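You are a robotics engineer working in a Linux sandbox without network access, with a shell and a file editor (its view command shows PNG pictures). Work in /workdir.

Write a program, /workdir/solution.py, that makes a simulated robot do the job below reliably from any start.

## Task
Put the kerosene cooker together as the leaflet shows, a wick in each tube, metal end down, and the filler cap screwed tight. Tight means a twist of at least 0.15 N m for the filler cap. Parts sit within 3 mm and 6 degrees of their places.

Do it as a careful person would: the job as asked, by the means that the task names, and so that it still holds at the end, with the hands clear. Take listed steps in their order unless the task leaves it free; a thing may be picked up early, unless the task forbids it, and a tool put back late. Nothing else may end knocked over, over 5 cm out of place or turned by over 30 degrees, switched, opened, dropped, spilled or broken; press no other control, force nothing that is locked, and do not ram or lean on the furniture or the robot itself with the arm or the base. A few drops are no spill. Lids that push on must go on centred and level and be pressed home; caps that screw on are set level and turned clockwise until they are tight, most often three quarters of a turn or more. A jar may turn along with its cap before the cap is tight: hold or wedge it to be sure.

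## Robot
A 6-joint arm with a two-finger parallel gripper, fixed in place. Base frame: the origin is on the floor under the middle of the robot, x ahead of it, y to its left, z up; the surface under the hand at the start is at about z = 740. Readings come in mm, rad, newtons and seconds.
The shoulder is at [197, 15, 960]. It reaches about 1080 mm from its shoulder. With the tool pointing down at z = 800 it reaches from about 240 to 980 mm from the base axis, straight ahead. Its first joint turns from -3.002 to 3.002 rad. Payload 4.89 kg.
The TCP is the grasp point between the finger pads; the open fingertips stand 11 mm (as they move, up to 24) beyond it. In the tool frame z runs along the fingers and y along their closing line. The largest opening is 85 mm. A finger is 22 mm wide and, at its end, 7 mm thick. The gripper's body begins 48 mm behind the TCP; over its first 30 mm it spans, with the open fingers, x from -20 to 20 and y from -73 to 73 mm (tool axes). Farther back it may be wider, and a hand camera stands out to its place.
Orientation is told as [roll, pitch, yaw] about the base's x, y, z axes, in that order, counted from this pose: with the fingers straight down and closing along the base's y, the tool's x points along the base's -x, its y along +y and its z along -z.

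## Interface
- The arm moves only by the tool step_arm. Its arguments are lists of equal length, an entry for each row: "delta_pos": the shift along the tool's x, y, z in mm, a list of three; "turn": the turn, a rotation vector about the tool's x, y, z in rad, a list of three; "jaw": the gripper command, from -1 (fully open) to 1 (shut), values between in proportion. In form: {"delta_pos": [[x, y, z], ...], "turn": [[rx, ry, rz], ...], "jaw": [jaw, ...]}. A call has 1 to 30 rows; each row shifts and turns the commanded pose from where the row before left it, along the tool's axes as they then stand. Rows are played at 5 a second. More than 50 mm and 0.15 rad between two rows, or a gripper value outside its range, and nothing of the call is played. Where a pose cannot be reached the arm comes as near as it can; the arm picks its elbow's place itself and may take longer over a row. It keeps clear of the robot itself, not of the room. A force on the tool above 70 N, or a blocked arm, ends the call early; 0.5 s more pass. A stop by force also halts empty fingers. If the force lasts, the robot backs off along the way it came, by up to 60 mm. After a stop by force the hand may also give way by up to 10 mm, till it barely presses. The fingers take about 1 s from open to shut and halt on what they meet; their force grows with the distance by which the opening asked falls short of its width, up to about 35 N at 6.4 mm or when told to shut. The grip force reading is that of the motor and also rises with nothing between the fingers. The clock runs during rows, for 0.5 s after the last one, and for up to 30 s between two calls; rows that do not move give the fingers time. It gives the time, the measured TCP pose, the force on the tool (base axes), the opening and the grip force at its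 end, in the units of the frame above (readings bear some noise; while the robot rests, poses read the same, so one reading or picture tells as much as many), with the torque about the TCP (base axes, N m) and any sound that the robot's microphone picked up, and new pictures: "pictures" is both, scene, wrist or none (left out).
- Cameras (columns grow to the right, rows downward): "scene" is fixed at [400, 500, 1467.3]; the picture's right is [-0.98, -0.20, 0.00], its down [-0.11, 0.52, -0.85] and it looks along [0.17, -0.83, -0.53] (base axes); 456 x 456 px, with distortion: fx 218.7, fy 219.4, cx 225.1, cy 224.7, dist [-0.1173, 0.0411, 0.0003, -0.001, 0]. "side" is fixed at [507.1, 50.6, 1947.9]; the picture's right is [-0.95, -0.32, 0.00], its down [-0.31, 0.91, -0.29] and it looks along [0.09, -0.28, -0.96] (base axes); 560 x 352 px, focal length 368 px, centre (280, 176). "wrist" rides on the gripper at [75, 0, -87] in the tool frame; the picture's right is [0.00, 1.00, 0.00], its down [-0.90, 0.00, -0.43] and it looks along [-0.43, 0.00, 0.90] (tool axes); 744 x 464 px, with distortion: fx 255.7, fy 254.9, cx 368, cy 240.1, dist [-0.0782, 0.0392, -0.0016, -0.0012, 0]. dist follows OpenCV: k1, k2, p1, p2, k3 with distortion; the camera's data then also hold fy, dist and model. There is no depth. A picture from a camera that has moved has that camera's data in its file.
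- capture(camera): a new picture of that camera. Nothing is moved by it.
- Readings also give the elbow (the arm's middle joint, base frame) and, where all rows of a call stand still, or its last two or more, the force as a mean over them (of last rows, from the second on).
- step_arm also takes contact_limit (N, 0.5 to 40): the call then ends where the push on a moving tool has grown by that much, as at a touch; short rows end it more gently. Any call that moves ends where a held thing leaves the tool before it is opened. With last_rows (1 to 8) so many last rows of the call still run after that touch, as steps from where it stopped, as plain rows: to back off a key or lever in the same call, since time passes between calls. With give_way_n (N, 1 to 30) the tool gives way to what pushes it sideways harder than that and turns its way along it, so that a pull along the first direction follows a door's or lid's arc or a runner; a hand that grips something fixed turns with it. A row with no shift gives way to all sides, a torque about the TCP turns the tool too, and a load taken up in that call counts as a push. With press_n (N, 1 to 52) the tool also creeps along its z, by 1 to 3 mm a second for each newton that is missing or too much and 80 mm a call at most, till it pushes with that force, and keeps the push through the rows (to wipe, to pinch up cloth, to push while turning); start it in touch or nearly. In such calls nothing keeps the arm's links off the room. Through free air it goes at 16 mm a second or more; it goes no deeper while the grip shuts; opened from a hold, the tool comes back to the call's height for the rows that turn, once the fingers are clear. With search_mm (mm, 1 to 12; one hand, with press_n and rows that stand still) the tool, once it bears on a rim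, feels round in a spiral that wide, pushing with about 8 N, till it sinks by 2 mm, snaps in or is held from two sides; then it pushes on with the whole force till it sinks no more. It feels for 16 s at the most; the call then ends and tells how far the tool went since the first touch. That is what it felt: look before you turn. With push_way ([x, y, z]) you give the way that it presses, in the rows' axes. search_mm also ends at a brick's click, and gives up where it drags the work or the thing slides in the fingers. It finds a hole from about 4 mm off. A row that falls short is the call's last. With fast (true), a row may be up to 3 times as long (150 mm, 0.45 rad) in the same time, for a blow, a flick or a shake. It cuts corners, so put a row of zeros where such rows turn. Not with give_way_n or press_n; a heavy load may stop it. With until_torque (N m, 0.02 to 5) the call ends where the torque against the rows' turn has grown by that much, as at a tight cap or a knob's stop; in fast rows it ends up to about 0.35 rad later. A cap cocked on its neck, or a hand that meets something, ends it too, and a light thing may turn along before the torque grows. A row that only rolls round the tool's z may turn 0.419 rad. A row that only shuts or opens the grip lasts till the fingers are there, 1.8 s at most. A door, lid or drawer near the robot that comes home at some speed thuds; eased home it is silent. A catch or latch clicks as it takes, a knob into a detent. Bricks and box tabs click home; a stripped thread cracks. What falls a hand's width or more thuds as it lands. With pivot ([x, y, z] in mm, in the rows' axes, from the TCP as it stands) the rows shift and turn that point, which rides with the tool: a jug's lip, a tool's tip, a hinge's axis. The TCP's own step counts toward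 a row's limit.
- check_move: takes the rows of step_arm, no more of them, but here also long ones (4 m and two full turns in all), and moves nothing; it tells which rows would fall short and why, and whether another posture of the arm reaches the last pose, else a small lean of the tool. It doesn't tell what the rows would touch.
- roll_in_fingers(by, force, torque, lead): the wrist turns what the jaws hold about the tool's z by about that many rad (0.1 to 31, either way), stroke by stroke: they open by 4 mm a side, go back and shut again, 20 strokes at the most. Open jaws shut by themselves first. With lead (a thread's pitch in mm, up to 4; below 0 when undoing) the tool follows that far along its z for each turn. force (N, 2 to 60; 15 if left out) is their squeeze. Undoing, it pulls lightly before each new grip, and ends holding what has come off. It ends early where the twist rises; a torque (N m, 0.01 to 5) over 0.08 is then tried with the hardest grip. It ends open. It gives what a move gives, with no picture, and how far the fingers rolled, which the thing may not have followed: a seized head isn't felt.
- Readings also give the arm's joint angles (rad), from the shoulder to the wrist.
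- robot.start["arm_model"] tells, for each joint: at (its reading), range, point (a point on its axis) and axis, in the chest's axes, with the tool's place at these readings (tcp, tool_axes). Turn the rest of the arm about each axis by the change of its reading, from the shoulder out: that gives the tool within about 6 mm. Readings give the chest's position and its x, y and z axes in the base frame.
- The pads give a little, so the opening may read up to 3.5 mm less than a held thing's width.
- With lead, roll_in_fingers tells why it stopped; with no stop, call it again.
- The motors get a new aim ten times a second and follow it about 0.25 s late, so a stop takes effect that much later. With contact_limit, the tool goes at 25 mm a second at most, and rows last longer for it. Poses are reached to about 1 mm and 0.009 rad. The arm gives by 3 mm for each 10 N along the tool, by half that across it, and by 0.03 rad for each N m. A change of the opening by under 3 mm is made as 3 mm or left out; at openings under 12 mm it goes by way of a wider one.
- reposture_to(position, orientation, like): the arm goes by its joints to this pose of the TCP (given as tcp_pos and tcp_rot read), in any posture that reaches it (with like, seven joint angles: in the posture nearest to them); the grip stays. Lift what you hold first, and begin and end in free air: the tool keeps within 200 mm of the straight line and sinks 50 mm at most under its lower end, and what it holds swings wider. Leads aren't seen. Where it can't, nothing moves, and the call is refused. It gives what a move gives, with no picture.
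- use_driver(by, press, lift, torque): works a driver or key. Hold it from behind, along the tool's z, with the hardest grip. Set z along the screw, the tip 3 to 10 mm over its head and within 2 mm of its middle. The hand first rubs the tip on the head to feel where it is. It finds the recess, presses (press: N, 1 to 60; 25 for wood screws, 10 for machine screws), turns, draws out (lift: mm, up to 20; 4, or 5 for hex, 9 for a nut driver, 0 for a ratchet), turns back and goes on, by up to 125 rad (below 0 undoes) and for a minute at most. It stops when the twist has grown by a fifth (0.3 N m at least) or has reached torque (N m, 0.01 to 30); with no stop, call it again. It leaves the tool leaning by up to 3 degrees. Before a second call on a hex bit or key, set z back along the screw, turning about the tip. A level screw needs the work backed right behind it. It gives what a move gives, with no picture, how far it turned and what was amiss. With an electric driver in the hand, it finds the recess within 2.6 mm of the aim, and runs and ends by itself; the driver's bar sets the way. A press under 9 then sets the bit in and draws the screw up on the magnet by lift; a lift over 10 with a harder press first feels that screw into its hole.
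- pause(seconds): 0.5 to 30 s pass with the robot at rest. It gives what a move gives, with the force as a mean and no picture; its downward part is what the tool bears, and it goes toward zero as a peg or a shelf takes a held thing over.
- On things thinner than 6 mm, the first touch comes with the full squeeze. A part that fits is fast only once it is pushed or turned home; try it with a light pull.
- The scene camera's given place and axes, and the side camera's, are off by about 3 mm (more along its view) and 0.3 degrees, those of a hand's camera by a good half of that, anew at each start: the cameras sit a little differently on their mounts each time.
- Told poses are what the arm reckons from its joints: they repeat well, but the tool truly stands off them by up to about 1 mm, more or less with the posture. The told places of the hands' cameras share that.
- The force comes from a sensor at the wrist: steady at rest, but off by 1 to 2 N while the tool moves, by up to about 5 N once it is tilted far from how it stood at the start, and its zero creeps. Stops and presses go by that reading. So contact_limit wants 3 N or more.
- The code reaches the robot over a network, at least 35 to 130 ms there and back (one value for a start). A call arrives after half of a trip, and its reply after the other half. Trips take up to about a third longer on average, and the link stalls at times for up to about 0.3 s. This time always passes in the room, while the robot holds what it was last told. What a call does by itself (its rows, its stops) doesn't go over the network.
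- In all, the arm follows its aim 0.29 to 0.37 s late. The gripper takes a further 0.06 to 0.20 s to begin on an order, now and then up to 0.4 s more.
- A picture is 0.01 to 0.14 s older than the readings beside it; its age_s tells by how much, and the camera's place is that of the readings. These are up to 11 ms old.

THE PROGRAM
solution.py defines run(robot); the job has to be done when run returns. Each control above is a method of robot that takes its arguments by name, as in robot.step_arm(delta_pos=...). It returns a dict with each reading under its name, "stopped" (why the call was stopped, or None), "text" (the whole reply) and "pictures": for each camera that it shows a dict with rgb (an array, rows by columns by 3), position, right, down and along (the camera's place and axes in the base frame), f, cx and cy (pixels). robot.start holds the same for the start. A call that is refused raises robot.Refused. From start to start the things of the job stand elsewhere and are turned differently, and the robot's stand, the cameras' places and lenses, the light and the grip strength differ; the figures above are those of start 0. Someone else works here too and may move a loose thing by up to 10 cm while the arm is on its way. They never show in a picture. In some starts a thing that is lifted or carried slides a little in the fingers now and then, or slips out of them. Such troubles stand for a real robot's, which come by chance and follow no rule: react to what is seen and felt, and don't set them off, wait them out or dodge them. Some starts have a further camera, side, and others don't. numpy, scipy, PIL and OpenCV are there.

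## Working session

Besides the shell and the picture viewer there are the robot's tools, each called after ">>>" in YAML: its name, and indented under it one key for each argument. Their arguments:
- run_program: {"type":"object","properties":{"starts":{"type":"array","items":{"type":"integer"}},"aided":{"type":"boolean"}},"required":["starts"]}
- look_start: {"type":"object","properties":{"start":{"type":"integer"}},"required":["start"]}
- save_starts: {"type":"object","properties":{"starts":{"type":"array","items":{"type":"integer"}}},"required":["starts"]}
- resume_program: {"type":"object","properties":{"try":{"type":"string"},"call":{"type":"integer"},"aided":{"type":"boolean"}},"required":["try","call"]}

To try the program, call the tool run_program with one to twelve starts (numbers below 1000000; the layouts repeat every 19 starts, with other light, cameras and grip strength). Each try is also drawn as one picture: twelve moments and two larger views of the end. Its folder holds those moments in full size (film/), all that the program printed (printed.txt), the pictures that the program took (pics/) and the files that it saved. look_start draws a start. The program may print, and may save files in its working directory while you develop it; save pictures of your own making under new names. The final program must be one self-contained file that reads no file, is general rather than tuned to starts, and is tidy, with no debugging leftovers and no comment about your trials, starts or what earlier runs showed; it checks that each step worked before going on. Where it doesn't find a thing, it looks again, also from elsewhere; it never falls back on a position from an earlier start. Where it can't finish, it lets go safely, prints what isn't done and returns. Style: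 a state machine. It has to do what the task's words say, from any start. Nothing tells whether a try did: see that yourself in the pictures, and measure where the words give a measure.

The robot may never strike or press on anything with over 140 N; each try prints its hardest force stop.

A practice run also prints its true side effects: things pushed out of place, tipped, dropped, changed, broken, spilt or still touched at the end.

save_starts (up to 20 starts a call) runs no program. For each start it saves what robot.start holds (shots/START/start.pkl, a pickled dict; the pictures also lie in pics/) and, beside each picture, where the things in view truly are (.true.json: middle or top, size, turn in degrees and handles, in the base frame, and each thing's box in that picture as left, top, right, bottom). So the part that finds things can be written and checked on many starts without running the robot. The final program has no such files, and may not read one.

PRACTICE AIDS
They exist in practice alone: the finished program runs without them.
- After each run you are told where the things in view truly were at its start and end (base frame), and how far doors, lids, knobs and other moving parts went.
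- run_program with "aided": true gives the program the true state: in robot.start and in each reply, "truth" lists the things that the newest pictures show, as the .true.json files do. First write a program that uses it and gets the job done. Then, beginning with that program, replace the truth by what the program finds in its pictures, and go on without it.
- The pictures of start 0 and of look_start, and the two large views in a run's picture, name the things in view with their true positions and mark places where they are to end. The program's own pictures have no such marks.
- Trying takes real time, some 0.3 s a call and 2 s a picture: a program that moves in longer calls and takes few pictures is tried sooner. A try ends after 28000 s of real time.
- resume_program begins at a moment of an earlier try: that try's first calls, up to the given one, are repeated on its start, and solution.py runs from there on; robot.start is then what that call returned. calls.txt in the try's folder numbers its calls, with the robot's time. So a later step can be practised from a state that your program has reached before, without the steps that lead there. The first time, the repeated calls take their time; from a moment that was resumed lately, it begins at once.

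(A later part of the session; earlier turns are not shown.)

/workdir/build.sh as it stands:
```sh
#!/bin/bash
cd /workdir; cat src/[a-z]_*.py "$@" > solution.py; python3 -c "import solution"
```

```bash
cd /workdir && cat src/g_job.py
```

```text
# ---------------------------------------------------------------- the job

SWEEPS = [[(540, b, 0) for b in (-65, -40, -15, 10)] + [(800, b, 0) for b in (10, -10, -30, -50)],
          [(760, b, 1.2) for b in (-80, -55, -30, -5, 20, 45)]
          + [(480, b, -1.2) for b in (45, 15, -15, -45, -75)]]
SWEEP_HEIGHT = 330.0
IN_HAND_SLACK = (2.0, 0.5, 0.6, 0.04, 0.015, 0.02)
SLIDES_ACROSS = np.array([(x, y, 0) for x in np.arange(-12, 12.1, 0.5) for y in np.arange(-2, 2.1, 0.8)])
SLIDES_ALONG = np.array([(x, y, z) for x in (-1, 0, 1) for y in np.arange(-2, 2.1, 0.8)
                         for z in np.arange(-13, 13.1, 0.5) if abs(z) > 3.9])
NUDGES = [(0, 0), (0, 0), (0, 0), (3, 0), (-3, 0), (0, 2), (0, -2)]
CAP_PITCH, CAP_TORQUE, CAP_SINKS = 2.3, 0.35, 4.5
MOST_SETBACKS = 16


class Job:
    """The state machine: each state is a method that returns the next one."""

    def __init__(self, robot):
        self.arm = Arm(robot)
        self.bench = Bench(self.arm)
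        self.mount = Pose()             # the camera's true place in the frame of its told one
        self.views, self.sweeps = [], 0
        self.to_do = list(LEAFLET_ORDER)
        self.part = self.seat = None    # the part in hand or next, and its place on the tank
        self.grip = self.held = None    # the tool in the part's frame; the part in the tool's
        self.rest = None                # where the part can be set down
        self.turning = False            # whether the grip is one to stand a fallen part up
        self.tight = False
        self.wanted, self.leads, self.searches = None, [], 0
        self.pull = None                # the way to draw the wanted thing nearer
        self.setbacks = self.misses = 0
        self.trouble = None

    def run(self):
        state = self.survey
        while state:
            try:
                state = state()
            except self.arm.robot.Refused as refusal:
                state = self.setback(f"a move was refused ({refusal})", self.resume)

    # -- moving and looking

    def look(self):
        if self.held:
            self.part.pose = self.arm.pose * self.held
        return View(self.arm.picture(), self.mount, self.arm.pose, self.arm.width)

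    def travel(self, goal):
        """Goes over everything to goal and feels its way down; False if it was stopped."""
        arm, bench = self.arm, self.bench
        cloud, load = hand_points(max(arm.width, arm.opening)), self.part if self.held else None
        if self.held:
            cloud = np.vstack([cloud, self.held.at(self.part.kind.points())])
        z = max(bench.safe_height(pose, cloud, load) for pose in (arm.aim, goal))
        rise, (low, top) = bench.way_up(arm.aim, z), bench.way_up(goal, z)
        pace = 25 if load and load.kind is RING else 40
        way = [*rise, *map(bench.within_reach, arm.line(rise[1], top, pace - 1, 0.125)[:-1]), top]
        if top.p[2] < goal.p[2] + 2:
            return arm.move(*way[:-1], goal, step=pace, rest=2)
        return arm.move(*way, step=pace) and arm.move(low, goal, step=12, rest=2, contact_limit=10)

    def look_from(self, place, height, yaw):
        """A picture from that height over a place, or from as much higher as things demand."""
        bench, lean = self.bench, -np.arcsin(self.arm.pose.R[2, 0]) if self.held else 0.0
        goal = Pose([*place[:2], TABLE + height], pointing(yaw, lean))
        if self.held:
            cloud = self.held.at(self.part.kind.points())
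            goal.p[2] = max(goal.p[2], bench.safe_height(goal, cloud, self.part))
        while bench.gaps([bench.within_reach(goal)], hand_points(self.arm.width), self.part).min() < 15:
            goal.p[2] += 15
        self.travel(bench.within_reach(goal))
        return self.look()

    def look_around(self, place, height=300):
        return [self.look_from(place, height, self.arm.outward(place) + roll) for roll in (-1.5, 0, 1.5)]

    def sweep(self, stations):
        return [self.look_from(self.arm.hub + radius * heading(np.radians(degrees)), SWEEP_HEIGHT,
                               np.radians(degrees) + roll) for radius, degrees, roll in stations]

    def chart(self, views, places, margin):
        return Chart(views, np.min(places, 0) - margin, np.max(places, 0) + margin)

    def lost_hold(self):
        return self.held is not None and (self.arm.let_slip or self.arm.width < self.part.kind.width * 0.4)

    def setback(self, trouble, state):
        """Goes on with state after something went wrong, unless too much has."""
        self.log("!! " + trouble)
        self.trouble, self.setbacks = trouble, self.setbacks + 1
        return state if self.setbacks <= MOST_SETBACKS else self.give_up

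    def out_of_reach(self, thing):
        self.wanted, self.pull = thing, self.bench.way_to_draw(thing)
        return self.setback(f"the {thing.kind.name} is out of reach", self.draw_in if self.pull else self.give_up)

    def seek(self, thing, *leads):
        """The state that starts a search for a thing, at the leads first."""
        self.wanted, self.leads, self.searches = thing, list(leads), 0
        return self.inspect

    def tank_moved(self):
        return self.setback("the tank was not where it was seen", self.seek(self.bench.tank))

    def interrupted(self):
        """The state after a move that did not come to its end."""
        if self.lost_hold():
            return self.setback(f"the {self.part.kind.name} slipped out", self.recover)
        return self.setback("the hand met something", self.seek(self.bench.tank))

    def resume(self):
        """The state to go on with after a search."""
        if self.held:
            return self.interrupted() if self.lost_hold() else self.set_down if self.turning else self.carry
        if self.part and self.part.base is self.bench.tank:
            return self.check
        return self.choose if self.bench.ground is not None else self.survey

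    # -- taking stock

    def survey(self):
        """Sweeps over the table, a new way each time, and finds the tank."""
        if self.sweeps == len(SWEEPS):
            return self.give_up
        if not self.views:
            self.arm.move(*self.bench.way_up(self.arm.aim, TABLE + SWEEP_HEIGHT))
        self.views += self.sweep(SWEEPS[self.sweeps])
        self.sweeps += 1
        if self.bench.tank:
            return self.take_stock
        pose = self.chart(self.views, [v.tool.p for v in self.views], 350).find(Thing(TANK), [])
        if not pose:
            return self.setback("the tank was not found", self.survey)
        self.bench.tank = Thing(TANK, pose)
        self.bench.things.append(self.bench.tank)
        return self.calibrate

    def calibrate(self):
        """Measures the tank, and how the camera sits on its mount, from five sides."""
        tank, middle = self.bench.tank, self.arm.outward(self.bench.tank.pose.p)
        views = [self.look_from(tank.pose.p, height, middle + roll)
                 for height, roll in ((270, 1.57), (270, -1.57), (200, -1.7), (200, 0), (200, 1.7))]
        changes = shifts(6, 1)
        pose = tank.pose.shifted(changes[scan(views, tank, tank.pose, changes).argmax()])
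        fit = Fit(views, tank, pose, (5, 5, 0, 0.002, 0.002, 0.05), (), (6, 4, 3, 2, 1.5, 1.5),
                  mount=self.mount, mount_slack=(3, 3, 3, 0.004, 0.004, 0.004))
        self.log("calibrate", fit=fit, thing=tank)
        if min(Fit([view], tank, fit.pose, (0.3,) * 3 + (0,) * 3, (), (1.5,)).quality for view in views) < 0.25:
            pose = self.chart(self.look_around(tank.pose.p), [tank.pose.p], 260).find(tank, [])
            tank.place(pose or tank.pose)
            return self.setback("the tank was not where it was seen", self.calibrate)
        self.mount = fit.mount
        tank.place(upright(fit.pose.p, fit.pose.yaw))
        for view in self.views:
            view.camera = view.told * self.mount
        return self.take_stock

    def take_stock(self):
        """Finds the parts and holders in the pictures of the sweeps."""
        bench = self.bench
        chart = self.chart(self.views, [v.tool.p for v in self.views], 350)
        missing = []
        for kind in [k for k in PLAINEST_FIRST if all(t.kind is not k for t in bench.things)]:
            thing = Thing(kind)
            stored, places = STORES.get(kind, (None, []))
            for place in places:
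                Thing(stored).put_on(thing, place)
            pose = chart.find(thing, bench.things)
            if pose:
                thing.place(pose)
                bench.things += [thing] + thing.riders
                self.log("found " + kind.name, at=pose.p)
            else:
                missing.append(kind.name)
        if missing:
            return self.setback(f"the {' and the '.join(missing)} could not be found", self.survey)
        bench.mark_ground()
        self.views, self.setbacks = [], 0
        return self.choose

    # -- taking a part

    def choose(self):
        """Picks the next part, its seat and a grip that suits both."""
        if not self.to_do:
            return self.finish
        kind, bench, hub = self.to_do[0], self.bench, self.arm.hub
        taken = [t.seat.p for t in bench.tank.riders if t.kind is kind]
        free = [s for s in kind.seats if all(apart(s.p, p) > 10 for p in taken)]
        self.seat = max(free, key=lambda s: apart(bench.tank.pose.at(s.p), hub))
        self.part = min(bench.loose(kind), key=lambda t: (t.base is not None, apart(t.pose.p, hub)))
        self.turning = self.part.pose.tumbled
        if self.turning:
            return self.setback(f"the {kind.name} has fallen over", self.plan_turn)
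        if (kind is RING or (kind is LEG and not taken)) and self.setbacks < 4:
            self.wanted = bench.loose(RING)[0]
            self.pull = bench.way_to_draw(self.wanted)
            if self.pull:
                return self.setback("the top ring is hard to reach", self.draw_in)
        cost, pose, self.grip = bench.choose_grip(self.part, self.seat)
        if np.isinf(cost) or (kind is CAP and not bench.over_neck()):
            return self.out_of_reach(bench.tank if pose else self.part)
        self.part.pose = pose
        self.log("choose " + kind.name, cost=cost, lean=np.arccos(-self.grip.R[2, 2]), roll=self.arm.posture(self.part.pose * self.grip).roll)
        return self.approach

    def plan_turn(self):
        way = self.bench.way_to_turn(self.part)
        if not way:
            return self.give_up
        self.part.pose, self.grip, self.rest = way
        self.log("choose turn", lean=-np.arcsin((way[0] * way[1]).R[2, 0]), tilts=np.degrees([way[0].tilt, way[2].tilt]), rest=way[2].p)
        return self.approach

    def stood_off(self, tool):
        """The tool's pose before it goes for a grip, and after it has let go."""
        if self.turning:
            return tool * Pose(-STANDOFF * Z)
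        return tool.shifted(hover_over(self.part.kind, self.grip) * self.part.pose.R[:, 2])

    def approach(self):
        self.arm.opening = self.part.kind.opening
        if not self.travel(self.stood_off(self.part.pose * self.grip)):
            return self.interrupted()
        return self.grasp if self.part.perched else self.locate

    def locate(self):
        """Measures the part from right before the fingers."""
        part, kind = self.part, self.part.kind
        fit = fit_on_table([self.look()], part, part.pose, self.bench.others(part), shifts(7, 0.7))
        self.log("locate", fit=fit, thing=part)
        if fit.quality < (0.25 if self.turning else 0.35):
            return self.setback(f"the {kind.name} was not where it was seen", self.seek(part.base or part))
        part.pose = fit.pose
        return self.grasp

    def grasp(self):
        arm, part, kind = self.arm, self.part, self.part.kind
        goal = part.pose * self.grip
        over = self.stood_off(goal)
        arm.move(over)
        arm.settle(over, tip_reach(kind.width) * Z)
        arm.feel(goal.p - over.p, 5)
        self.log("down", err=arm.pose.p - goal.p)
        if (kind is RING and not part.perched) or (self.turning and kind in (WICK, LEG)):
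            # So little of it stands over the table that the fingertips have to touch that first.
            arm.feel(-9 * Z, 3, step=1)
            self.log("table")
            arm.move(arm.aim.shifted(Z))
        elif kind is RING:
            arm.feel(-4 * part.pose.R[:, 2], 3, step=1)
        if kind is RING:
            arm.grip(kind.width - 8)
        if np.linalg.norm(arm.pose.p - goal.p) < 6 and arm.width > kind.width - 4:
            arm.grip(0)
        self.log("shut")
        if not max(kind.width - (10 if self.turning else 4), 1) < arm.width < kind.width + 4:
            arm.grip(kind.opening)
            arm.move(over)
            again = self.retake if part.perched else self.seek(part.base or part)
            return self.setback(f"the fingers missed the {kind.name}", again)
        self.held = arm.pose.inv() * part.pose
        self.held.p[1] = self.grip.inv().p[1]
        if not self.turning:
            self.rest = upright(next(self.bench.free_places(part)), part.pose.yaw) if part.perched else part.pose
        self.misses, part.handled = 0, True
        part.take_off()
        return self.resume if arm.move(arm.aim.shifted(24 * Z), step=8) else self.interrupted()

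    # -- setting it in

    def over_seat(self, height):
        """The tool's pose with the held part that high over its seat."""
        return (self.bench.tank.pose * self.seat).shifted(height * Z) * self.held.inv()

    def off_seat(self):
        """Where the held part is, seen from its seat."""
        return (self.bench.tank.pose * self.seat).inv() * self.arm.pose * self.held

    def carry(self):
        arm, bench, kind = self.arm, self.bench, self.part.kind
        seats = spun(self.seat, kind)
        costs = bench.seat_costs(self.part, seats, self.held)
        if np.isinf(costs.min()) or (kind is CAP and not bench.over_neck()):
            return self.setback(f"the {kind.name} cannot be set in with this grip", self.set_down)
        self.seat = seats[np.argmin(costs)]
        low = self.over_seat(kind.entry + 14)
        goal = bench.way_up(low, self.over_seat(bench.hover(self.part, self.seat)).p[2])[0]
        self.log("carry", cost=min(costs), roll=arm.posture(goal).roll)
        return self.aim if self.travel(goal) and not self.lost_hold() else self.interrupted()

    def measure_hold(self, view):
        """Finds how the part sits in the fingers; it is left as it was if it hardly shows."""
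        part, tool, others = self.part, self.arm.pose, self.bench.others(self.part)
        pads = tool * Pose((tip_reach(part.kind.width) - 6) * Z)
        reaches = (5, 3, 2, 1.5) if part.kind in (OUTER, SHIELD) else (3, 2, 1.5)

        starts = [np.zeros(3)]
        # On wicks and legs a slide along the fingers only shows by touch.
        for slides in [SLIDES_ACROSS] + [SLIDES_ALONG] * (part.kind not in (WICK, LEG)):
            evidence = scan([view], part, part.pose, slides @ tool.R.T, others)
            for _ in range(3):
                starts.append(slides[evidence.argmax()])
                evidence[np.linalg.norm(slides - starts[-1], axis=1) < 3] = -1

        def merit(fit):
            slide = np.abs((fit.pose.p - part.pose.p) @ tool.R)
            return fit.quality - 0.06 * (slide[0] > 3) - 0.1 * (slide[2] > 3)

        fit = max((Fit([view], part, part.pose.shifted(tool.R @ start), IN_HAND_SLACK, others, reaches, pads)
                   for start in starts), key=merit)
        self.log("in hand", fit=fit, thing=part, frame=tool)
        if fit.quality > 0.3 and fit.spread[0] < 1.2:
            part.pose, self.held = fit.pose, tool.inv() * fit.pose

    def measure_tank(self, view):
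        """Measures the tank anew; False if it is not there."""
        tank, others = self.bench.tank, self.bench.others(self.bench.tank)
        changes = shifts(4, 1)
        evidence = scan([view], tank, tank.pose, changes, others)
        start = tank.pose.shifted(changes[np.argmax(evidence - 0.01 * np.linalg.norm(changes, axis=1))])
        fit = Fit([view], tank, start, (1.5, 1.5, 0, 0, 0, 0.01), others, (3, 2, 1.5))
        self.log("tank", fit=fit, thing=tank)
        there = fit.quality > 0.2
        if there:
            tank.place(fit.pose)
        return there

    def aim(self):
        """Brings the part right over its seat, by pictures that show both."""
        arm, kind = self.arm, self.part.kind
        for _ in range(3):
            view = self.look()
            self.measure_hold(view)
            if not self.measure_tank(view):
                return self.tank_moved()
            goal = self.over_seat(kind.entry + 5) * Pose([*NUDGES[self.misses], 0])
            far = np.linalg.norm(goal.p - arm.pose.p) > 3
            level = Pose([*goal.p[:2], arm.aim.p[2]], goal.R)
            if far and not arm.move(level, goal, step=12, contact_limit=8):
                break
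            if not arm.settle(goal, self.held.p) or not far:
                break
        return self.interrupted() if self.lost_hold() else self.insert

    def insert(self):
        """Lowers the part by feel, harder if it sticks, and after a miss with a search."""
        arm, kind = self.arm, self.part.kind
        for limit in (4, 8):
            if self.off_seat().p[2] > min(kind.guided, 5) and not self.lost_hold():
                arm.feel(-(self.off_seat().p[2] + 8) * Z, limit, step=2.5)
                self.log("lowered", off=self.off_seat().p)
        stuck = self.off_seat().p[2] > kind.guided and not self.lost_hold()
        if stuck and (kind in (OUTER, SHIELD) or self.misses in (1, 3, 4)):
            arm.feel_round()
            self.log("searched", off=self.off_seat().p, text=str(arm.stopped))
        return self.interrupted() if self.lost_hold() else self.confirm

    def confirm(self):
        """Makes sure, before letting go, that the part is down in its seat and not beside it."""
        kind, view = self.part.kind, self.look()
        if kind not in (STRAINER, WICK):
            self.measure_hold(view)
        if not self.measure_tank(view) and self.misses < 2:
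            return self.setback("the tank was not where it was seen", self.withdraw)
        off = self.off_seat()
        self.log("confirm", off=off.p, tilt=np.degrees(off.tilt))
        if off.p[2] > kind.guided:
            if kind in (STRAINER, WICK, LEG) and 3 < abs(kind.entry - off.p[2]) < 13:
                # It stands on the mouth of its hole, which tells how far it has slid along the fingers.
                self.held = self.held.shifted((kind.entry - off.p[2]) * self.arm.pose.R[2])
            return self.setback(f"the {kind.name} did not go in", self.withdraw)
        if self.misses < 3 and (np.hypot(*off.p[:2]) > 4 + off.p[2] / 5 or off.tilt > 0.06):
            return self.setback(f"the {kind.name} did not sit straight", self.withdraw)
        return self.release

    def withdraw(self):
        self.misses += 1
        rise = max(self.part.kind.entry + 14 - self.off_seat().p[2], 8)
        if not self.arm.move(self.arm.aim.shifted(rise * Z), step=8, rest=2):
            return self.interrupted()
        return self.aim if self.misses < len(NUDGES) else self.set_down

    def release(self):
        arm, kind = self.arm, self.part.kind
        arm.grip(kind.release)
        self.held = None
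        self.part.put_on(self.bench.tank, self.seat)
        self.back_off()
        return self.check

    def back_off(self):
        goal = self.stood_off(self.arm.aim)
        self.arm.move(goal if self.turning else self.bench.way_up(self.arm.aim, goal.p[2])[0], step=20, rest=2)

    def seated(self, views):
        part, others = self.part, self.bench.others(self.part)
        slack = (1.5, 1.5, 0.6, 0.015, 0.015, 0.03 * (part.kind.turns < ROUND))
        fit = Fit(views, part, part.pose, slack, others, (3, 2, 1.5))
        self.log("check", fit=fit, thing=part)
        return in_place(part, fit) and not gapes(views, part, others)

    def check(self):
        """Looks at the part that was let go, from more sides if there is doubt."""
        part, kind, views = self.part, self.part.kind, [self.look()]
        self.measure_tank(views[0])
        if not self.seated(views):
            views = self.look_around(part.pose.p, part.pose.p[2] + kind.height + 60 - TABLE)
            if not self.measure_tank(views[1]):
                return self.tank_moved()
            if not self.seated(views):
                return self.setback(f"the {kind.name} is not in its place", self.retake)
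        return self.tick_off

    def tick_off(self):
        if self.part.kind is CAP and not self.tight:
            return self.screw
        self.to_do.pop(0)
        self.part, self.setbacks = None, 0
        return self.choose

    def screw(self):
        """Turns the cap about the neck's axis until the twist rises."""
        arm, tool, rolled = self.arm, self.bench.over_neck(), 0.0
        arm.opening = CAP.release
        if not tool:
            return self.out_of_reach(self.bench.tank)
        if not arm.move(self.bench.way_up(tool, arm.aim.p[2])[0], tool.shifted(22 * Z)):
            return self.interrupted()
        if not self.measure_tank(self.look()):
            return self.tank_moved()
        tool = self.bench.over_neck() or tool
        arm.feel(tool.p - arm.aim.p, 5)
        arm.settle(tool, tip_reach(CAP.width) * Z)
        while rolled < 30 and not (arm.stopped and rolled):
            rolled += arm.roll(by=16, force=20, torque=CAP_TORQUE, lead=CAP_PITCH) + 0.01
            self.log("rolled", rolled=rolled, text=str(arm.stopped))
        twisted = "torque asked" in arm.stopped
        self.tight = twisted and rolled > CAP_SINKS / CAP_PITCH * np.pi
        if twisted and not self.tight:
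            arm.roll(by=-rolled - 3, force=20, lead=-CAP_PITCH)
        arm.grip(CAP.release)
        self.back_off()
        if not self.tight:
            return self.setback("the filler cap did not get tight", self.retake)
        self.part.take_off()
        self.part.put_on(self.bench.tank, self.seat.shifted(-CAP_SINKS * Z))
        return self.check

    # -- when something is amiss

    def search(self):
        """Looks for the wanted thing round its last place, and the next times all over the table."""
        thing, kind, others = self.wanted, self.wanted.kind, self.bench.others(self.wanted)
        if self.searches > len(SWEEPS):
            self.trouble = f"the {kind.name} could not be found"
            return self.give_up
        if self.searches:
            views = self.sweep(SWEEPS[self.searches - 1])
            chart = self.chart(views, [v.tool.p for v in views], 350)
        else:
            chart = self.chart(self.look_around(thing.middle), [thing.middle], 200 + kind.radius)
        self.searches += 1
        leads = chart.leads(thing, others, thing.tilts)
        self.log("found leads", likeness=[l for l, _ in leads], tilts=[np.degrees(p.tilt) for _, p in leads])
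        self.leads = [pose for likeness, pose in leads[:4] if likeness > kind.likeness / (4 if kind.tumbles else 1)]
        return self.inspect

    def inspect(self):
        """Follows the next lead; a part that may have fallen over gets a close look."""
        thing, kind = self.wanted, self.wanted.kind
        if not self.leads:
            return self.search
        thing.place(self.leads.pop(0))
        if kind.tumbles:
            top = thing.pose.at(kind.points())[:, 2].max()
            views = self.look_around(thing.middle, top + 45 - TABLE)
            fit = how_it_lies(views, thing, thing.pose, self.bench.others(thing))
            self.log("inspect", fit=fit, thing=thing)
            if fit.quality < 0.35:
                return self.inspect
            thing.place(fit.pose)
        self.log("found " + kind.name, at=thing.pose.p)
        return self.resume

    def draw_in(self):
        """Slides the top ring or the tank nearer to the robot."""
        arm, thing = self.arm, self.wanted
        (pull, tool, opening), play = self.pull, HOOK_PLAY * (thing.kind is RING)
        arm.opening = opening
        if self.travel(tool):
            if thing.kind is TANK:
                arm.grip(0)
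            arm.move(tool.shifted(pull + play * unit(pull)), step=5, contact_limit=25)
            self.log("drawn in", pull=pull)
            arm.grip(opening)
            arm.move(arm.aim.shifted(-play / 2 * unit(pull)))
            thing.place(thing.pose.shifted(pull))
        return self.seek(thing)

    def retake(self):
        """Finds a part that was let go or dropped about its seat, so that it can be taken again."""
        part, kind, others = self.part, self.part.kind, self.bench.others(self.part)
        if not part.base:
            part.put_on(self.bench.tank, self.seat)
        views = self.look_around(part.pose.p, part.pose.p[2] + kind.height + 80 - TABLE)
        fit = fit_perched(views, part, part.pose, others, 20 + kind.radius / 2)
        self.log("retake", fit=fit, thing=part)
        gone = fit.quality < min(kind.shows, 0.3) or gapes(views, part, others)
        if in_place(part, fit) and not gone:
            return self.tick_off
        part.take_off()
        if gone:
            return self.seek(part)
        part.pose = fit.pose
        return self.choose

    def recover(self):
        """Looks for a part that slipped out of the fingers, first where it would have dropped."""
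        part, tank = self.part, self.bench.tank
        part.pose, self.held = self.arm.pose * self.held, None
        self.arm.grip(part.kind.opening)
        if not self.turning and apart(part.pose.p, tank.pose.at(self.seat.p)) < 12 + part.kind.radius / 2:
            return self.retake
        return self.seek(part, self.rest) if apart(part.pose.p, self.rest.p) < 12 else self.seek(part)

    def set_down(self):
        """Sets the held part down: turned if it had fallen over, else where it was taken."""
        self.lower_to_rest()
        return self.interrupted() if self.held else self.seek(self.part, self.rest)

    def lower_to_rest(self):
        arm = self.arm
        if not self.travel(self.rest.shifted(26 * Z) * self.held.inv()):
            return
        self.measure_hold(self.look())
        over = self.rest.shifted(26 * Z) * self.held.inv()
        arm.move(over)
        arm.settle(over, self.held.p)
        arm.feel(-40 * Z, step=2.5)
        self.log("set down", by=arm.pose.p - over.p)
        if arm.pose.p[2] > over.p[2] - 16 and not self.turning:
            arm.feel_round()
        if not self.lost_hold():
            self.part.pose, self.held = self.rest, None
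            arm.grip(self.part.kind.opening)
            self.back_off()

    def give_up(self):
        if self.held and not self.lost_hold():
            self.lower_to_rest()
        return self.finish

    def finish(self):
        arm, bench = self.arm, self.bench
        arm.move(*bench.way_up(arm.aim, max(bench.top(bench.things) + 100, TABLE + SWEEP_HEIGHT)))
        if self.to_do:
            print(f"Stopped: {self.trouble}. Not put in: {', '.join(kind.name for kind in self.to_do)}.")
        else:
            print("The cooker is put together and its filler cap is tight.")


def run(robot):
    Job(robot).run()
```

```bash
cd /workdir && cat src/d_parts.py
```

```text
# ---------------------------------------------------------------- the parts

TABLE = 740.0
TUBES = [36 * heading(np.radians(30 + 60 * k)) + 96 * Z for k in range(6)]
SOCKETS = [100 * heading(np.radians(60 + 120 * k)) + 75 * Z for k in range(3)]
NECK = np.array([98.0, 0.0, 100.0])
RING_HOLES = [100 * heading(np.radians(60 + 120 * k)) for k in range(3)]
ROUND = 36
SIDE = np.pi / 2


def tank_outline(sketch):
    sketch.rim(121.5, 48.5, -REDDER, side=-1)
    sketch.rim(66, 95, REDDER)
    sketch.rim(10.2, 0, LIGHTER, at=NECK)
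    sketch.rim(13.5, 0, ANY, side=-1, at=NECK)
    for socket in SOCKETS:
        sketch.rim(6.9, 0, X, at=socket)
    for tube in TUBES:
        sketch.rim(8, 0.5, -YELLOWER, at=tube)
        sketch.rim(5.55, -0.3, Y, at=tube)


def strainer_outline(sketch):
    sketch.rim(12.8, 29, ANY, side=-1)
    sketch.rim(12.9, 27.2, -YELLOWER, side=1)
    sketch.rim(7.9, 29, ANY)


def cap_outline(sketch):
    sketch.rim(16.4, 17, -YELLOWER, side=-1)
    sketch.rim(16.1, 17, ANY, side=1)
    sketch.rim(16.9, 0.3, -YELLOWER, side=1)
    sketch.flanks(17.1, 2, 14, -YELLOWER)


def wick_outline(sketch):
    sketch.rim(4.9, 62, -Z, side=-1)
    sketch.rim(4.9, 62, ANY, side=1)
    sketch.rim(4.9, 12.5, -LIGHTER, side=1)
    sketch.flanks(4.8, 14, 60, ANY)


def inner_outline(sketch):
    sketch.rim(28, 80.2, ANY, side=-1)
    sketch.rim(28, 78.7, ANY, side=1)


def outer_outline(sketch):
    sketch.rim(48.9, 80, ANY)
    sketch.rim(46.6, 80, LIGHTER)
    sketch.rim(46.6, 0.3, ANY, side=-1)
    sketch.flanks(49, 4, 70, ANY)


def shield_outline(sketch):
    sketch.rim(63.8, 89.7, ANY)
    sketch.rim(61.6, 90, ANY, side=1)
    sketch.rim(64, 0, ANY, side=1)
    sketch.rim(61.4, 0.5, ANY, side=-1)


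def leg_outline(sketch):
    sketch.rim(6.8, 142.3, ANY)
    sketch.rim(6.5, 142, ANY, side=1, count=50)
    sketch.rim(11.9, 19.5, ANY)
    sketch.flanks(6.5, 32, 138, ANY)


def ring_outline(sketch):
    sketch.rim(68, 3, REDDER, side=1)
    sketch.rim(68, 1, REDDER, side=-1)
    sketch.rim(117.2, 18, -REDDER, side=-1)
    sketch.rim(117.2, 0, -REDDER, side=1)
    for hole in RING_HOLES:
        sketch.rim(5, 3, REDDER, at=hole)


def grate_outline(sketch):
    for radius, tint, top_side in ((67, X, -1), (60, ANY, 1)):
        sketch.rim(radius, 10.6, tint, side=top_side)
        sketch.rim(radius, 0, tint, side=-top_side)
    for k in range(4):
        along, across = heading(k * np.pi / 2), heading((k + 1) * np.pi / 2)
        for z, side in ((28, -1), (11.5, 1)):
            for sign in (-1, 1):
                face = z * Z + sign * 3.5 * across
                sketch.line(face + 28 * along, face + 54 * along, sign * across, X, side)
                sketch.line(face + 72 * along, face + 85 * along, sign * across, X, side)
            for sign, radius in ((-1, 25.5), (1, 87.7)):
                end = z * Z + radius * along
                sketch.line(end - 2 * across, end + 2 * across, sign * along, X, side)


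def block_outline(length, width, height):
    def outline(sketch):
        for out, along, reach, span in ((X, Y, length, width), (Y, X, width, length)):
            for sign in (-1, 1):
                for z, side in ((height, -1), (0, 1)):
                    middle = sign * reach / 2 * out + z * Z
                    sketch.line(middle - (span / 2 - 2) * along, middle + (span / 2 - 2) * along,
                                sign * out, -YELLOWER, side)
    return outline


def cylinders(*pieces):
    """The outline of a part that lies on its side or stands on its head."""
    def outline(sketch):
        for piece in pieces:
            sketch.cylinder(*piece)
    return outline


def open_below(mottle):
    """Votes on whether a hollow part is the right way round: only its inside is more finely mottled than that."""
    def votes(view, kind, pose, blockers):
        line = np.linspace(-0.8, 0.8, 41) * kind.radius
        square = line[:, None, None] * X + line[:, None] * Y
        disc = apart(square, Z) < 0.75 * kind.radius
        for z, end in ((0, -1), (kind.height, 1)):
            points = pose.at(square + z * Z)
            faces_eye = end * unit(view.camera.p - pose.at(z * Z)) @ pose.R[:, 2] > 0.08
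            if faces_eye and view.sees(points[disc], blockers).mean() > 0.95:
                grey = view.colours(view.project(points)).mean(-1)
                fine = cv2.GaussianBlur(grey, (0, 0), 0.8) - cv2.GaussianBlur(grey, (0, 0), 2.5)
                yield end * np.log(mottle * grey[disc].mean() / (fine[disc].std() + 1e-3)) / 0.4
    return votes


def steel_below(view, kind, pose, blockers):
    """Votes on whether a wick is the right way round: its metal end is bluer than its middle."""
    near = kind.radius * heading(bearing(pose.local(view.camera.p)))
    foot, middle, head = (view.shades(pose.at(near + np.arange(z, z + 7)[:, None] * Z), blockers)
                          for z in (3, 28, 52))
    for rgb, sign in ((foot, 1), (head, -1)):
        if len(rgb) and len(middle):
            yield sign * ((unit(middle.mean(0)) - unit(rgb.mean(0))) @ YELLOWER - 0.025) / 0.025


@dataclass(eq=False)
class Kind:
    """What is known of a kind of part: its looks and bulk, how to hold it, where it goes."""
    name: str
    outline: object
    drums: list
    turns: int = ROUND          # the turns about its axis in which it looks the same
    likeness: float = 0.16      # the least evidence on which a search takes something for it
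    sway: float = 0.0           # how far it may lean where it stands
    tumbles: tuple = ()         # the tilts at which it can come to rest after a fall
    tumbled_outline: object = None
    ends: object = None         # tells its ends apart, where its outline hardly does
    pinch: tuple = ()           # where it is held to be stood up again
    holds: tuple = ()           # (place of the fingertips, yaw of the tool) in its frame
    leans: tuple = (0.0,)       # leans of the tool with which it may be held
    width: float = 0.0          # between the fingers
    opening: float = 0.0        # to take it
    release: float = 0.0        # to let it go
    seats: tuple = ()           # its places in the tank's frame
    entry: float = 0.0          # from this height over its seat on, it may touch something
    guided: float = 0.0         # from this height down, it can only slide home
    shows: float = 0.45         # the least quality of a fit to it in its seat
    mouth: tuple = ()           # radius, height and tint of the hole's rim that it then covers

    @property
    def height(self):
        return max(d[3] for d in self.drums)

    @property
    def radius(self):
        return max(np.linalg.norm(d[0]) + d[1] for d in self.drums)

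    @property
    def oblong(self):
        return self.turns == 2

    def resting(self, tilt, place, yaw):
        """Its pose on the table with its middle over a place and its axis tilted toward a bearing."""
        R = turn(Z * yaw) @ turn(Y * tilt)
        p = place - self.height / 2 * R[:, 2]
        return Pose([*p[:2], TABLE - (self.points() @ R[2]).min()], R)

    def grips(self):
        """Pairs of lean and tool pose in the part's frame."""
        for tips, yaw in self.holds:
            for lean in self.leans:
                axes = pointing(yaw, lean)
                yield lean, Pose(tips - axes[:, 2] * tip_reach(self.width), axes)

    def turning_grips(self, tilt):
        """Grips on the fallen part, each with the tilt at which it can be set down.

        The tool leans one way to take it and the other way to set it down, which gives it
        a quarter turn. The grips that leave its tilt as it is only move it to a better place.
        """
        flipped, pinch = tilt > 2.5, np.array(self.pinch, float)
        if flipped:
            pinch[2] = self.height - pinch[2]
        turned = self.tumbles[0] if flipped else 0.0
        ways = [(turned, pointing(yaw, lean)) for yaw, lean in ((0, 0.62 - SIDE), (0, 0.78 - SIDE), (np.pi, 0.62))]
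        if not pinch[1]:
            sways = (0,) if flipped or self.width < 20 else (0, -0.3, 0.3)
            ways += [(tilt, turn(X * sway) @ pointing(yaw, lean))
                     for sway, lean, yaw in product(sways, (0, -0.35, 0.35), (0, np.pi))]
        for new_tilt, axes in ways:
            rests = [self.resting(t, np.zeros(3), 0.0) for t in (tilt, new_tilt)]
            axes = rests[0].R.T @ axes
            tips = (pinch if flipped or new_tilt < tilt else self.height / 2 * Z) + 9 * axes[:, 2]
            for rest in rests:
                lowest = rest.at(tips)[2] - np.abs(rest.R[2] @ axes) @ (11, self.width / 2 + 12, 0)
                tips = tips + max(TABLE + 1.5 - lowest, 0) * rest.R[2]
            yield Pose(tips - axes[:, 2] * tip_reach(self.width), axes), new_tilt

    def points(self):
        """Points on its surface."""
        return np.vstack([np.append(at, z) + radius * heading(np.linspace(0, 6.28, int(radius / 3) + 4))
                          for at, radius, bottom, top, _ in self.drums
                          for z in np.linspace(bottom, top, int((top - bottom) / 25) + 2)])


def either_wall(radius, z):
    return tuple(((0, side * radius, z), 0.0) for side in (-1, 1))


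TANK = Kind("tank", tank_outline,
            [drum(121.5, 0, 48), drum(100, 48, 58), drum(66, 89, 95), drum(26, 95, 103),
             drum(46, 95, 103, 43), drum(61, 95, 103, 58), drum(13.5, 50, 99.5, at=NECK)]
            + [drum(10, 50, 74.5, at=socket) for socket in SOCKETS], turns=1, likeness=0.04)
STRAINER = Kind("strainer", strainer_outline, [drum(9, 0, 27), drum(13, 27, 29)], tumbles=(1.48, np.pi),
                tumbled_outline=cylinders((8.4, 0, 27, PALER), (12.9, 27, 29, PALER)), pinch=(0, 0, 22),
                holds=(((0, 0, 23), 0.0),), leans=(0.0, 0.3), width=24.4, opening=42, release=36,
                seats=(Pose(NECK - 26 * Z),), entry=26, guided=15, shows=0.3, mouth=(10.2, 26, Y))
CAP = Kind("filler cap", cap_outline, [drum(17.2, 0, 16.5)], tumbles=(SIDE, np.pi),
           tumbled_outline=cylinders((17.1, 0, 16.5, PALER)), ends=open_below(0.025), pinch=(0, 0, 8),
           holds=(((0, 0, 5), 0.0),), leans=(0.0, 0.3), width=34.8, opening=52, release=44,
           seats=(Pose(NECK - 5 * Z),), entry=8, guided=4, shows=0.2)
WICK = Kind("wick", wick_outline, [drum(5, 0, 62)], sway=0.02, tumbles=(SIDE, np.pi),
            tumbled_outline=cylinders((4.8, 0, 12.5, YELLOWER), (4.9, 12.5, 62, -Z)), ends=steel_below, pinch=(0, 0, 48),
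            holds=(((0, 0, 51), 0.0),), leans=(0.0, 0.2, 0.4, -0.2), width=10, opening=24, release=18,
            seats=tuple(Pose(tube - 41 * Z) for tube in TUBES), entry=41, guided=24, mouth=(5.55, 40.7, Y))
INNER = Kind("inner sleeve", inner_outline, [drum(28, 0, 80.2)], tumbles=(SIDE, np.pi),
             tumbled_outline=cylinders((27.7, 0, 80.2, ANY)), ends=open_below(0.037), pinch=(0, 0, 56),
             holds=(((0, 0, 58), 0.0),), leans=(0.0, 0.3, 0.6), width=56, opening=76, release=68,
             seats=(Pose(95 * Z),), entry=22, guided=4)
OUTER = Kind("outer sleeve", outer_outline, [drum(49, 0, 80, 46.5)], tumbles=(SIDE,),
             tumbled_outline=cylinders((49, 0, 80, ANY)), pinch=(0, 47.8, 74),
             holds=either_wall(47.8, 51), leans=(0.0, 0.3), width=2.5, opening=24, release=9,
             seats=(Pose(95 * Z),), entry=84, guided=4.5)
SHIELD = Kind("heat shield", shield_outline, [drum(64, 0, 90, 61.5)], tumbles=(SIDE,),
              tumbled_outline=cylinders((64, 0, 90, ANY)), pinch=(0, 62.8, 84),
              holds=either_wall(62.8, 72), leans=(0.0, 0.3), width=2.5, opening=24, release=9,
              seats=(Pose(95 * Z),), entry=84, guided=6)
LEG = Kind("leg", leg_outline, [drum(6.5, 0, 142), drum(11.7, 18, 19.5), drum(4, 142, 156)], sway=0.02,
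           tumbles=(1.61,), tumbled_outline=cylinders((6.5, 0, 18, ANY), (11.8, 18, 21, LIGHTER),
                                                       (6.5, 21, 142, LIGHTER), (4, 142, 150, ANY)), pinch=(0, 0, 84),
           holds=(((0, 0, 108), 0.0),), leans=(0.0, 0.25, 0.5, 0.75), width=13, opening=30, release=24,
           seats=tuple(Pose(socket - 18 * Z) for socket in SOCKETS), entry=18, guided=9,
           shows=0.28, mouth=(6.9, 18, X))
RING = Kind("top ring", ring_outline, [drum(117.2, 0, 3, 68), drum(117.2, 3, 18, 113)], turns=3, likeness=0.07,
            holds=tuple((92.6 * heading(a) + Z, a + side * np.pi / 2)
                        for a in np.radians([-40, -20, 0, 20, 40]) for side in (-1, 1)),
            width=49.5, opening=60, release=59, seats=(Pose(200 * Z),), entry=15, guided=5, shows=0.3)
GRATE = Kind("grate", grate_outline,
             [drum(67, 0, 10.6, 60)] + [drum(3.5, 11, 28, at=r * heading(k * np.pi / 2))
                                        for k in range(4) for r in range(29, 86, 7)], turns=4, likeness=0.05,
             holds=(((36, 0, 10), 0.0), ((36, 0, 10), np.pi)), leans=(0.0, 0.3, 0.55),
             width=7, opening=26, release=20, seats=(upright(197 * Z, np.pi / 4),), entry=6, guided=3,
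             shows=0.36)
WICK_HOLDER = Kind("wick holder", block_outline(200, 45, 26),
                   [drum(22.5, 0, 26, at=(x, 0)) for x in np.linspace(-77, 77, 8)], turns=2, likeness=0.12)
LEG_HOLDER = Kind("leg holder", block_outline(130, 50, 28),
                  [drum(25, 0, 28, at=(x, 0)) for x in np.linspace(-40, 40, 5)], turns=2, likeness=0.12)
STORES = {WICK_HOLDER: (WICK, [Pose((34 * (k - 2.5), 0, 6)) for k in range(6)]),
          LEG_HOLDER: (LEG, [Pose((45 * (k - 1), 0, 10)) for k in range(3)])}
PLAINEST_FIRST = [TANK, RING, WICK_HOLDER, LEG_HOLDER, SHIELD, GRATE, OUTER, INNER, CAP, STRAINER]
LEAFLET_ORDER = [STRAINER, CAP] + [WICK] * 6 + [INNER, OUTER, SHIELD] + [LEG] * 3 + [RING, GRATE]


class Thing:
    """A part, holder or the tank where it is thought to be, with the parts that it carries."""

    def __init__(self, kind, pose=None):
        self.kind, self.pose = kind, pose or Pose()
        self.base, self.seat, self.riders = None, None, []
        self.handled = False

    def place(self, pose):
        self.pose = pose
        for rider in self.riders:
            rider.pose = pose * rider.seat

    def put_on(self, base, seat):
        self.base, self.seat, self.pose = base, seat, base.pose * seat
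        base.riders.append(self)

    def take_off(self):
        if self.base:
            self.base.riders.remove(self)
        self.base = self.seat = None

    @property
    def middle(self):
        return self.pose.at(self.kind.height / 2 * Z)

    @property
    def tilts(self):
        """The tilts at which it may rest: only a fall from the hand can turn it on its head."""
        return [0.0] + [tilt for tilt in self.kind.tumbles if tilt < np.pi or self.handled]

    @property
    def perched(self):
        """Whether it has come to rest on other parts, and not in a seat or holder."""
        return not self.base and self.pose.at(self.kind.points())[:, 2].min() > TABLE + 20

    def edges(self, pose, eye):
        """Rows of (point, along, outward, tint), in its own frame, of the edges that show at a pose."""
        members = [(self.kind, Pose())] + [(rider.kind, rider.seat) for rider in self.riders]
        eye, pieces = pose.local(eye), []
        for kind, seat in members:
            sketch = Sketch(seat.local(eye))
            (pose.tumbled and kind.tumbled_outline or kind.outline)(sketch)
            rows = np.concatenate(sketch.pieces)
            rows[:, :3] = rows[:, :3] @ seat.R.T
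            rows[:, 0] += seat.p
            pieces.append(rows)
        rows = np.concatenate(pieces)
        for kind, seat in members:
            rows = rows[~in_drums(seat.local(eye), seat.local(rows[:, 0]), kind.drums)]
        return rows
```

```bash
cd /workdir && cat off.py && cat t_hold.py && cat dev.py
```

```text
# offline replay of Job's vision methods on run-013+ records (needs ./build.sh dev.py)
import sys, glob; sys.path.insert(0, '/workdir')
from solution import *
import solution
solution.note = lambda *a: None
class Stub:
    start = pickle.load(open('/workdir/shots/0/start.pkl', 'rb'))
def records(run):
    R = pickle.load(open(f'/workdir/runs/{run}/records.pkl', 'rb'))
    files = [f for f in sorted(glob.glob(f'/workdir/runs/{run}/pics/*_wrist.png'), key=lambda f: int(f.split('/')[-1].split('_')[0])) if not f.endswith('/000_wrist.png')]
    for r, f in zip(R, files): r['file'] = f; r['run'] = run
    return R
def runs(*pre): return [p.split('/')[-1] for k in pre for p in sorted(glob.glob(f'/workdir/runs/{k}*')) if os.path.exists(p + '/records.pkl')]
def at(r):
    """A job in the record's state (table error taken out) and the record's view."""
    j = Dev(Stub()); j.restore(r['state']); j.spy.truth = r['truth']; dz = TABLE - r['state']['table']
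    j.log = lambda *a, **k: j.logged.append((a, k)); j.logged = []
    j.arm.pose = j.arm.aim = Pose(*r['tool']); j.arm.width = r['width']
    j.mount = j.mount.shifted(-dz * np.array([0, -0.43, 0.9]))
    for t in j.bench.things:
        if not t.base:
            U, _, V = np.linalg.svd(t.pose.R); t.place(Pose([*t.pose.p[:2], TABLE if t.pose.tilt < .3 and t.pose.p[2] < 750 else t.pose.p[2] + dz], U @ V))
    if j.held:
        j.held = j.held.shifted(j.arm.pose.R.T @ Z * dz); j.part.pose = j.arm.pose * j.held
    pic = dict(r['pic'], rgb=cv2.imread(r['file'])[..., ::-1].copy())
    return j, View(pic, j.mount, j.arm.pose, r['width'])
def err(j, thing, pose=None):
    pose = pose or thing.pose; t = j.nearest(thing, pose)
    return None if t is None else np.array(t['centre']) - pose.at(TRUE_H.get(thing.kind, thing.kind.height) / 2 * Z)
TRUE_H = {INNER: 84, CAP: 17, GRATE: 29}
def draw(view, items, scale=2, box=None, gain=1.3):
    im = (255 * (view.rgb[..., ::-1] / 255) ** (1 / gain)).astype(np.uint8); im = cv2.resize(im, None, fx=scale, fy=scale, interpolation=cv2.INTER_CUBIC)
    for thing, pose, blockers in items:
        e = Edges(view, thing, pose, blockers)
        if len(e.uv):
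            off, w = e.search(1.5)
            for uv, o, k in zip(e.uv, off, w):
                cv2.circle(im, tuple(((uv + .5) * scale).astype(int)), 1, (0, 255, 0) if k > .5 and abs(o) < .9 else (255, 0, 255), -1)
    if box: im = im[max(int(box[1] * scale), 0):int(box[3] * scale), max(int(box[0] * scale), 0):int(box[2] * scale)]
    return im
def sheet(ims, cols, out='/tmp/a.png'):
    h = max(i.shape[0] for i in ims); w = max(i.shape[1] for i in ims)
    ims = [cv2.copyMakeBorder(i, 0, h - i.shape[0], 0, w - i.shape[1], 0) for i in ims]
    while len(ims) % cols: ims.append(np.zeros_like(ims[0]))
    cv2.imwrite(out, np.vstack([np.hstack(ims[i:i + cols]) for i in range(0, len(ims), cols)]))
def first_aims(*pre):
    for run in runs(*pre):
        R = records(run)
        for p, r in zip(R, R[1:]):
            if r['by'] == 'aim' and (p['state']['held'] is None or p['by'] == 'look_from'): yield r
from off import *
from multiprocessing import Pool
def one(r):
    j, v = at(r); p0 = j.part.pose; R = j.arm.pose.R
    j.measure_hold(v); fit = j.logged[-1][1]['fit']; j.measure_tank(v)
    o = err(j, j.bench.tank); o = o if o is not None and np.linalg.norm(o) < 5 else np.zeros(3)
    e = err(j, j.part)
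    if e is None: return None
    return j.part.kind.name, r['run'], r['n'], fit.quality, fit.count, (j.part.pose.p - p0.p) @ R, (e - o) @ R, np.degrees(j.part.pose.tilt), j.nearest(j.part)['tilt'], j.logged[-1][1]['fit'].quality, ''
if __name__ == '__main__':
    out = [o for o in Pool(2).map(one, list(first_aims(*sys.argv[1:]))) if o]
    for k in KINDS:
        L = [o for o in out if o[0] == k]
        if not L: continue
        E = np.array([o[6] for o in L]); q = np.array([o[3] for o in L])
        print(k, len(L), 'q min/med %.2f %.2f' % (q.min(), np.median(q)), 'err med', np.median(E, 0), 'sd', E.std(0), 'tankq %.2f' % min(o[9] for o in L))
        for o in L:
            if np.linalg.norm(o[6]) > 2.6 or np.linalg.norm(o[5]) > 4: print('    ', o[1], o[2], 'q %.2f n %d' % o[3:5], 'moved', o[5], 'err', o[6], 'tilt %.1f' % o[7], o[8], o[10])


import pickle, os, time, builtins
np.set_printoptions(precision=1, suppress=True, linewidth=200)
NAMES = {'stove tank': TANK, 'fuel strainer': STRAINER, 'filler cap': CAP, 'stove wick': WICK, 'inner burner sleeve': INNER,
         'outer burner sleeve': OUTER, 'heat shield': SHIELD, 'stove leg': LEG, 'top ring': RING, 'pot grate': GRATE, 'wick holder': WICK_HOLDER, 'leg holder': LEG_HOLDER}
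KINDS = {k.name: k for k in NAMES.values()}
LOG = []
def note(*a):
    if not LOG: LOG.append(open('log.txt', 'w'))
    LOG[0].write(' '.join(map(str, a)) + '\n'); LOG[0].flush()
class Spy:
    def __init__(s, robot): s.r = robot; s.start = robot.start; s.n = 0; s.truth = robot.start.get('truth', []); s.t = 0; s.Refused = getattr(robot, 'Refused', Exception)
    def __getattr__(s, k):
        def f(**kw):
            r = getattr(s.r, k)(**kw); s.n += 1; s.t = r.get('time_s', s.t)
            if k == 'capture': s.truth = r.get('truth', [])
            if r.get('stopped') and 'force on the tool changed' not in r['stopped'] and 'torque asked' not in r['stopped']: note('   ! call', s.n, k, r['stopped'][:110])
            for key in r:
                if 'out of reach' in key: note('   ! call', s.n, key[:90], str(r[key])[:100])
                if 'sound' in key or 'heard' in key: note('   ! sound', s.n, r[key])
            return r
        return f
class Dev(Job):
    def __init__(s, robot):
        s.spy = Spy(robot); Job.__init__(s, s.spy); s.records = []
    def look(s):
        import sys
        v = Job.look(s); a = s.arm
        s.records.append(dict(n=s.spy.n, by=sys._getframe(1).f_code.co_name, pic=s.pic, tool=(a.pose.p, a.pose.R), width=a.width, truth=s.spy.truth, state=s.dump()))
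        return v
    def dump(s):
        P = lambda p: None if p is None else (p.p.copy(), p.R.copy())
        T = s.bench.things; I = lambda t: T.index(t) if t in T else None
        return dict(things=[(t.kind.name, P(t.pose), P(t.seat), I(t.base)) for t in T], mount=P(s.mount), to_do=[k.name for k in s.to_do], table=TABLE,
                    part=I(s.part), grip=P(s.grip), held=P(s.held), seat=P(s.seat), rest=P(s.rest), turning=s.turning, ground=s.bench.ground, misses=s.misses, tight=s.tight)
    def restore(s, d):
        P = lambda p: None if p is None else Pose(*p)
        T = s.bench.things = [Thing(KINDS[n], P(p)) for n, p, _, _ in d['things']]
        for t, (n, p, seat, base) in zip(T, d['things']):
            if base is not None: t.put_on(T[base], P(seat)); t.pose = P(p)
            if n == 'tank': s.bench.tank = t
        for k in ('mount', 'grip', 'held', 'seat', 'rest'): setattr(s, k, P(d.get(k)))
        s.turning = d.get('turning', False); s.bench.ground = d.get('ground')
        if s.bench.ground is None and T: s.bench.mark_ground()
        s.to_do = [KINDS[n] for n in d['to_do']]; s.misses = d['misses']; s.tight = d.get('tight', False)
        s.part = None if d['part'] is None else T[d['part']]
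    def nearest(s, thing, pose=None):
        c = (pose or thing.pose).at(thing.kind.height / 2 * Z)
        L = [t for t in s.spy.truth if NAMES.get(t['name']) is thing.kind]
        return min(L, key=lambda t: np.linalg.norm(t['centre'] - c)) if L else None
    def log(s, tag, fit=None, thing=None, frame=None, **kw):
        a = s.arm; out = f'{s.spy.n:4d} {s.spy.t:6.1f} {tag}'
        if fit is not None:
            R = frame.R if frame else np.eye(3)
            out += f' q {fit.quality:.2f} n {fit.count} sx {fit.spread[0]:.1f} d {(fit.pose.p - thing.pose.p) @ R} r {np.degrees(turn_vector(fit.pose.R @ thing.pose.R.T)) @ R}'
            t = s.nearest(thing, fit.pose)
            if t: out += f" | true-fit {t['centre'] - fit.pose.at(thing.kind.height / 2 * Z)} tilt {t['tilt']} ({np.degrees(fit.pose.tilt):.1f}) z {t['foot_top_z']}"
        elif not tag.startswith(('choose', 'carry', 'found')):
            out += f" p {a.pose.p} F {a.force} w {a.width} g {a.reply['grasp_force']}"
        for k, v in kw.items(): out += f' {k} {np.round(v, 2) if not isinstance(v, (str, bool)) else v}'
        note(out)
    def save(s):
        for r in s.records: r['pic'] = {k: v for k, v in r['pic'].items() if k != 'rgb'}
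        pickle.dump(s.records, open('records.pkl', 'wb'))
_picture = Arm.picture
def _keep(arm):
    Dev.pic = _picture(arm); return Dev.pic
Arm.picture = _keep
def run(robot):
    j = Dev(robot)
    try: j.run()
    finally: j.save()
```

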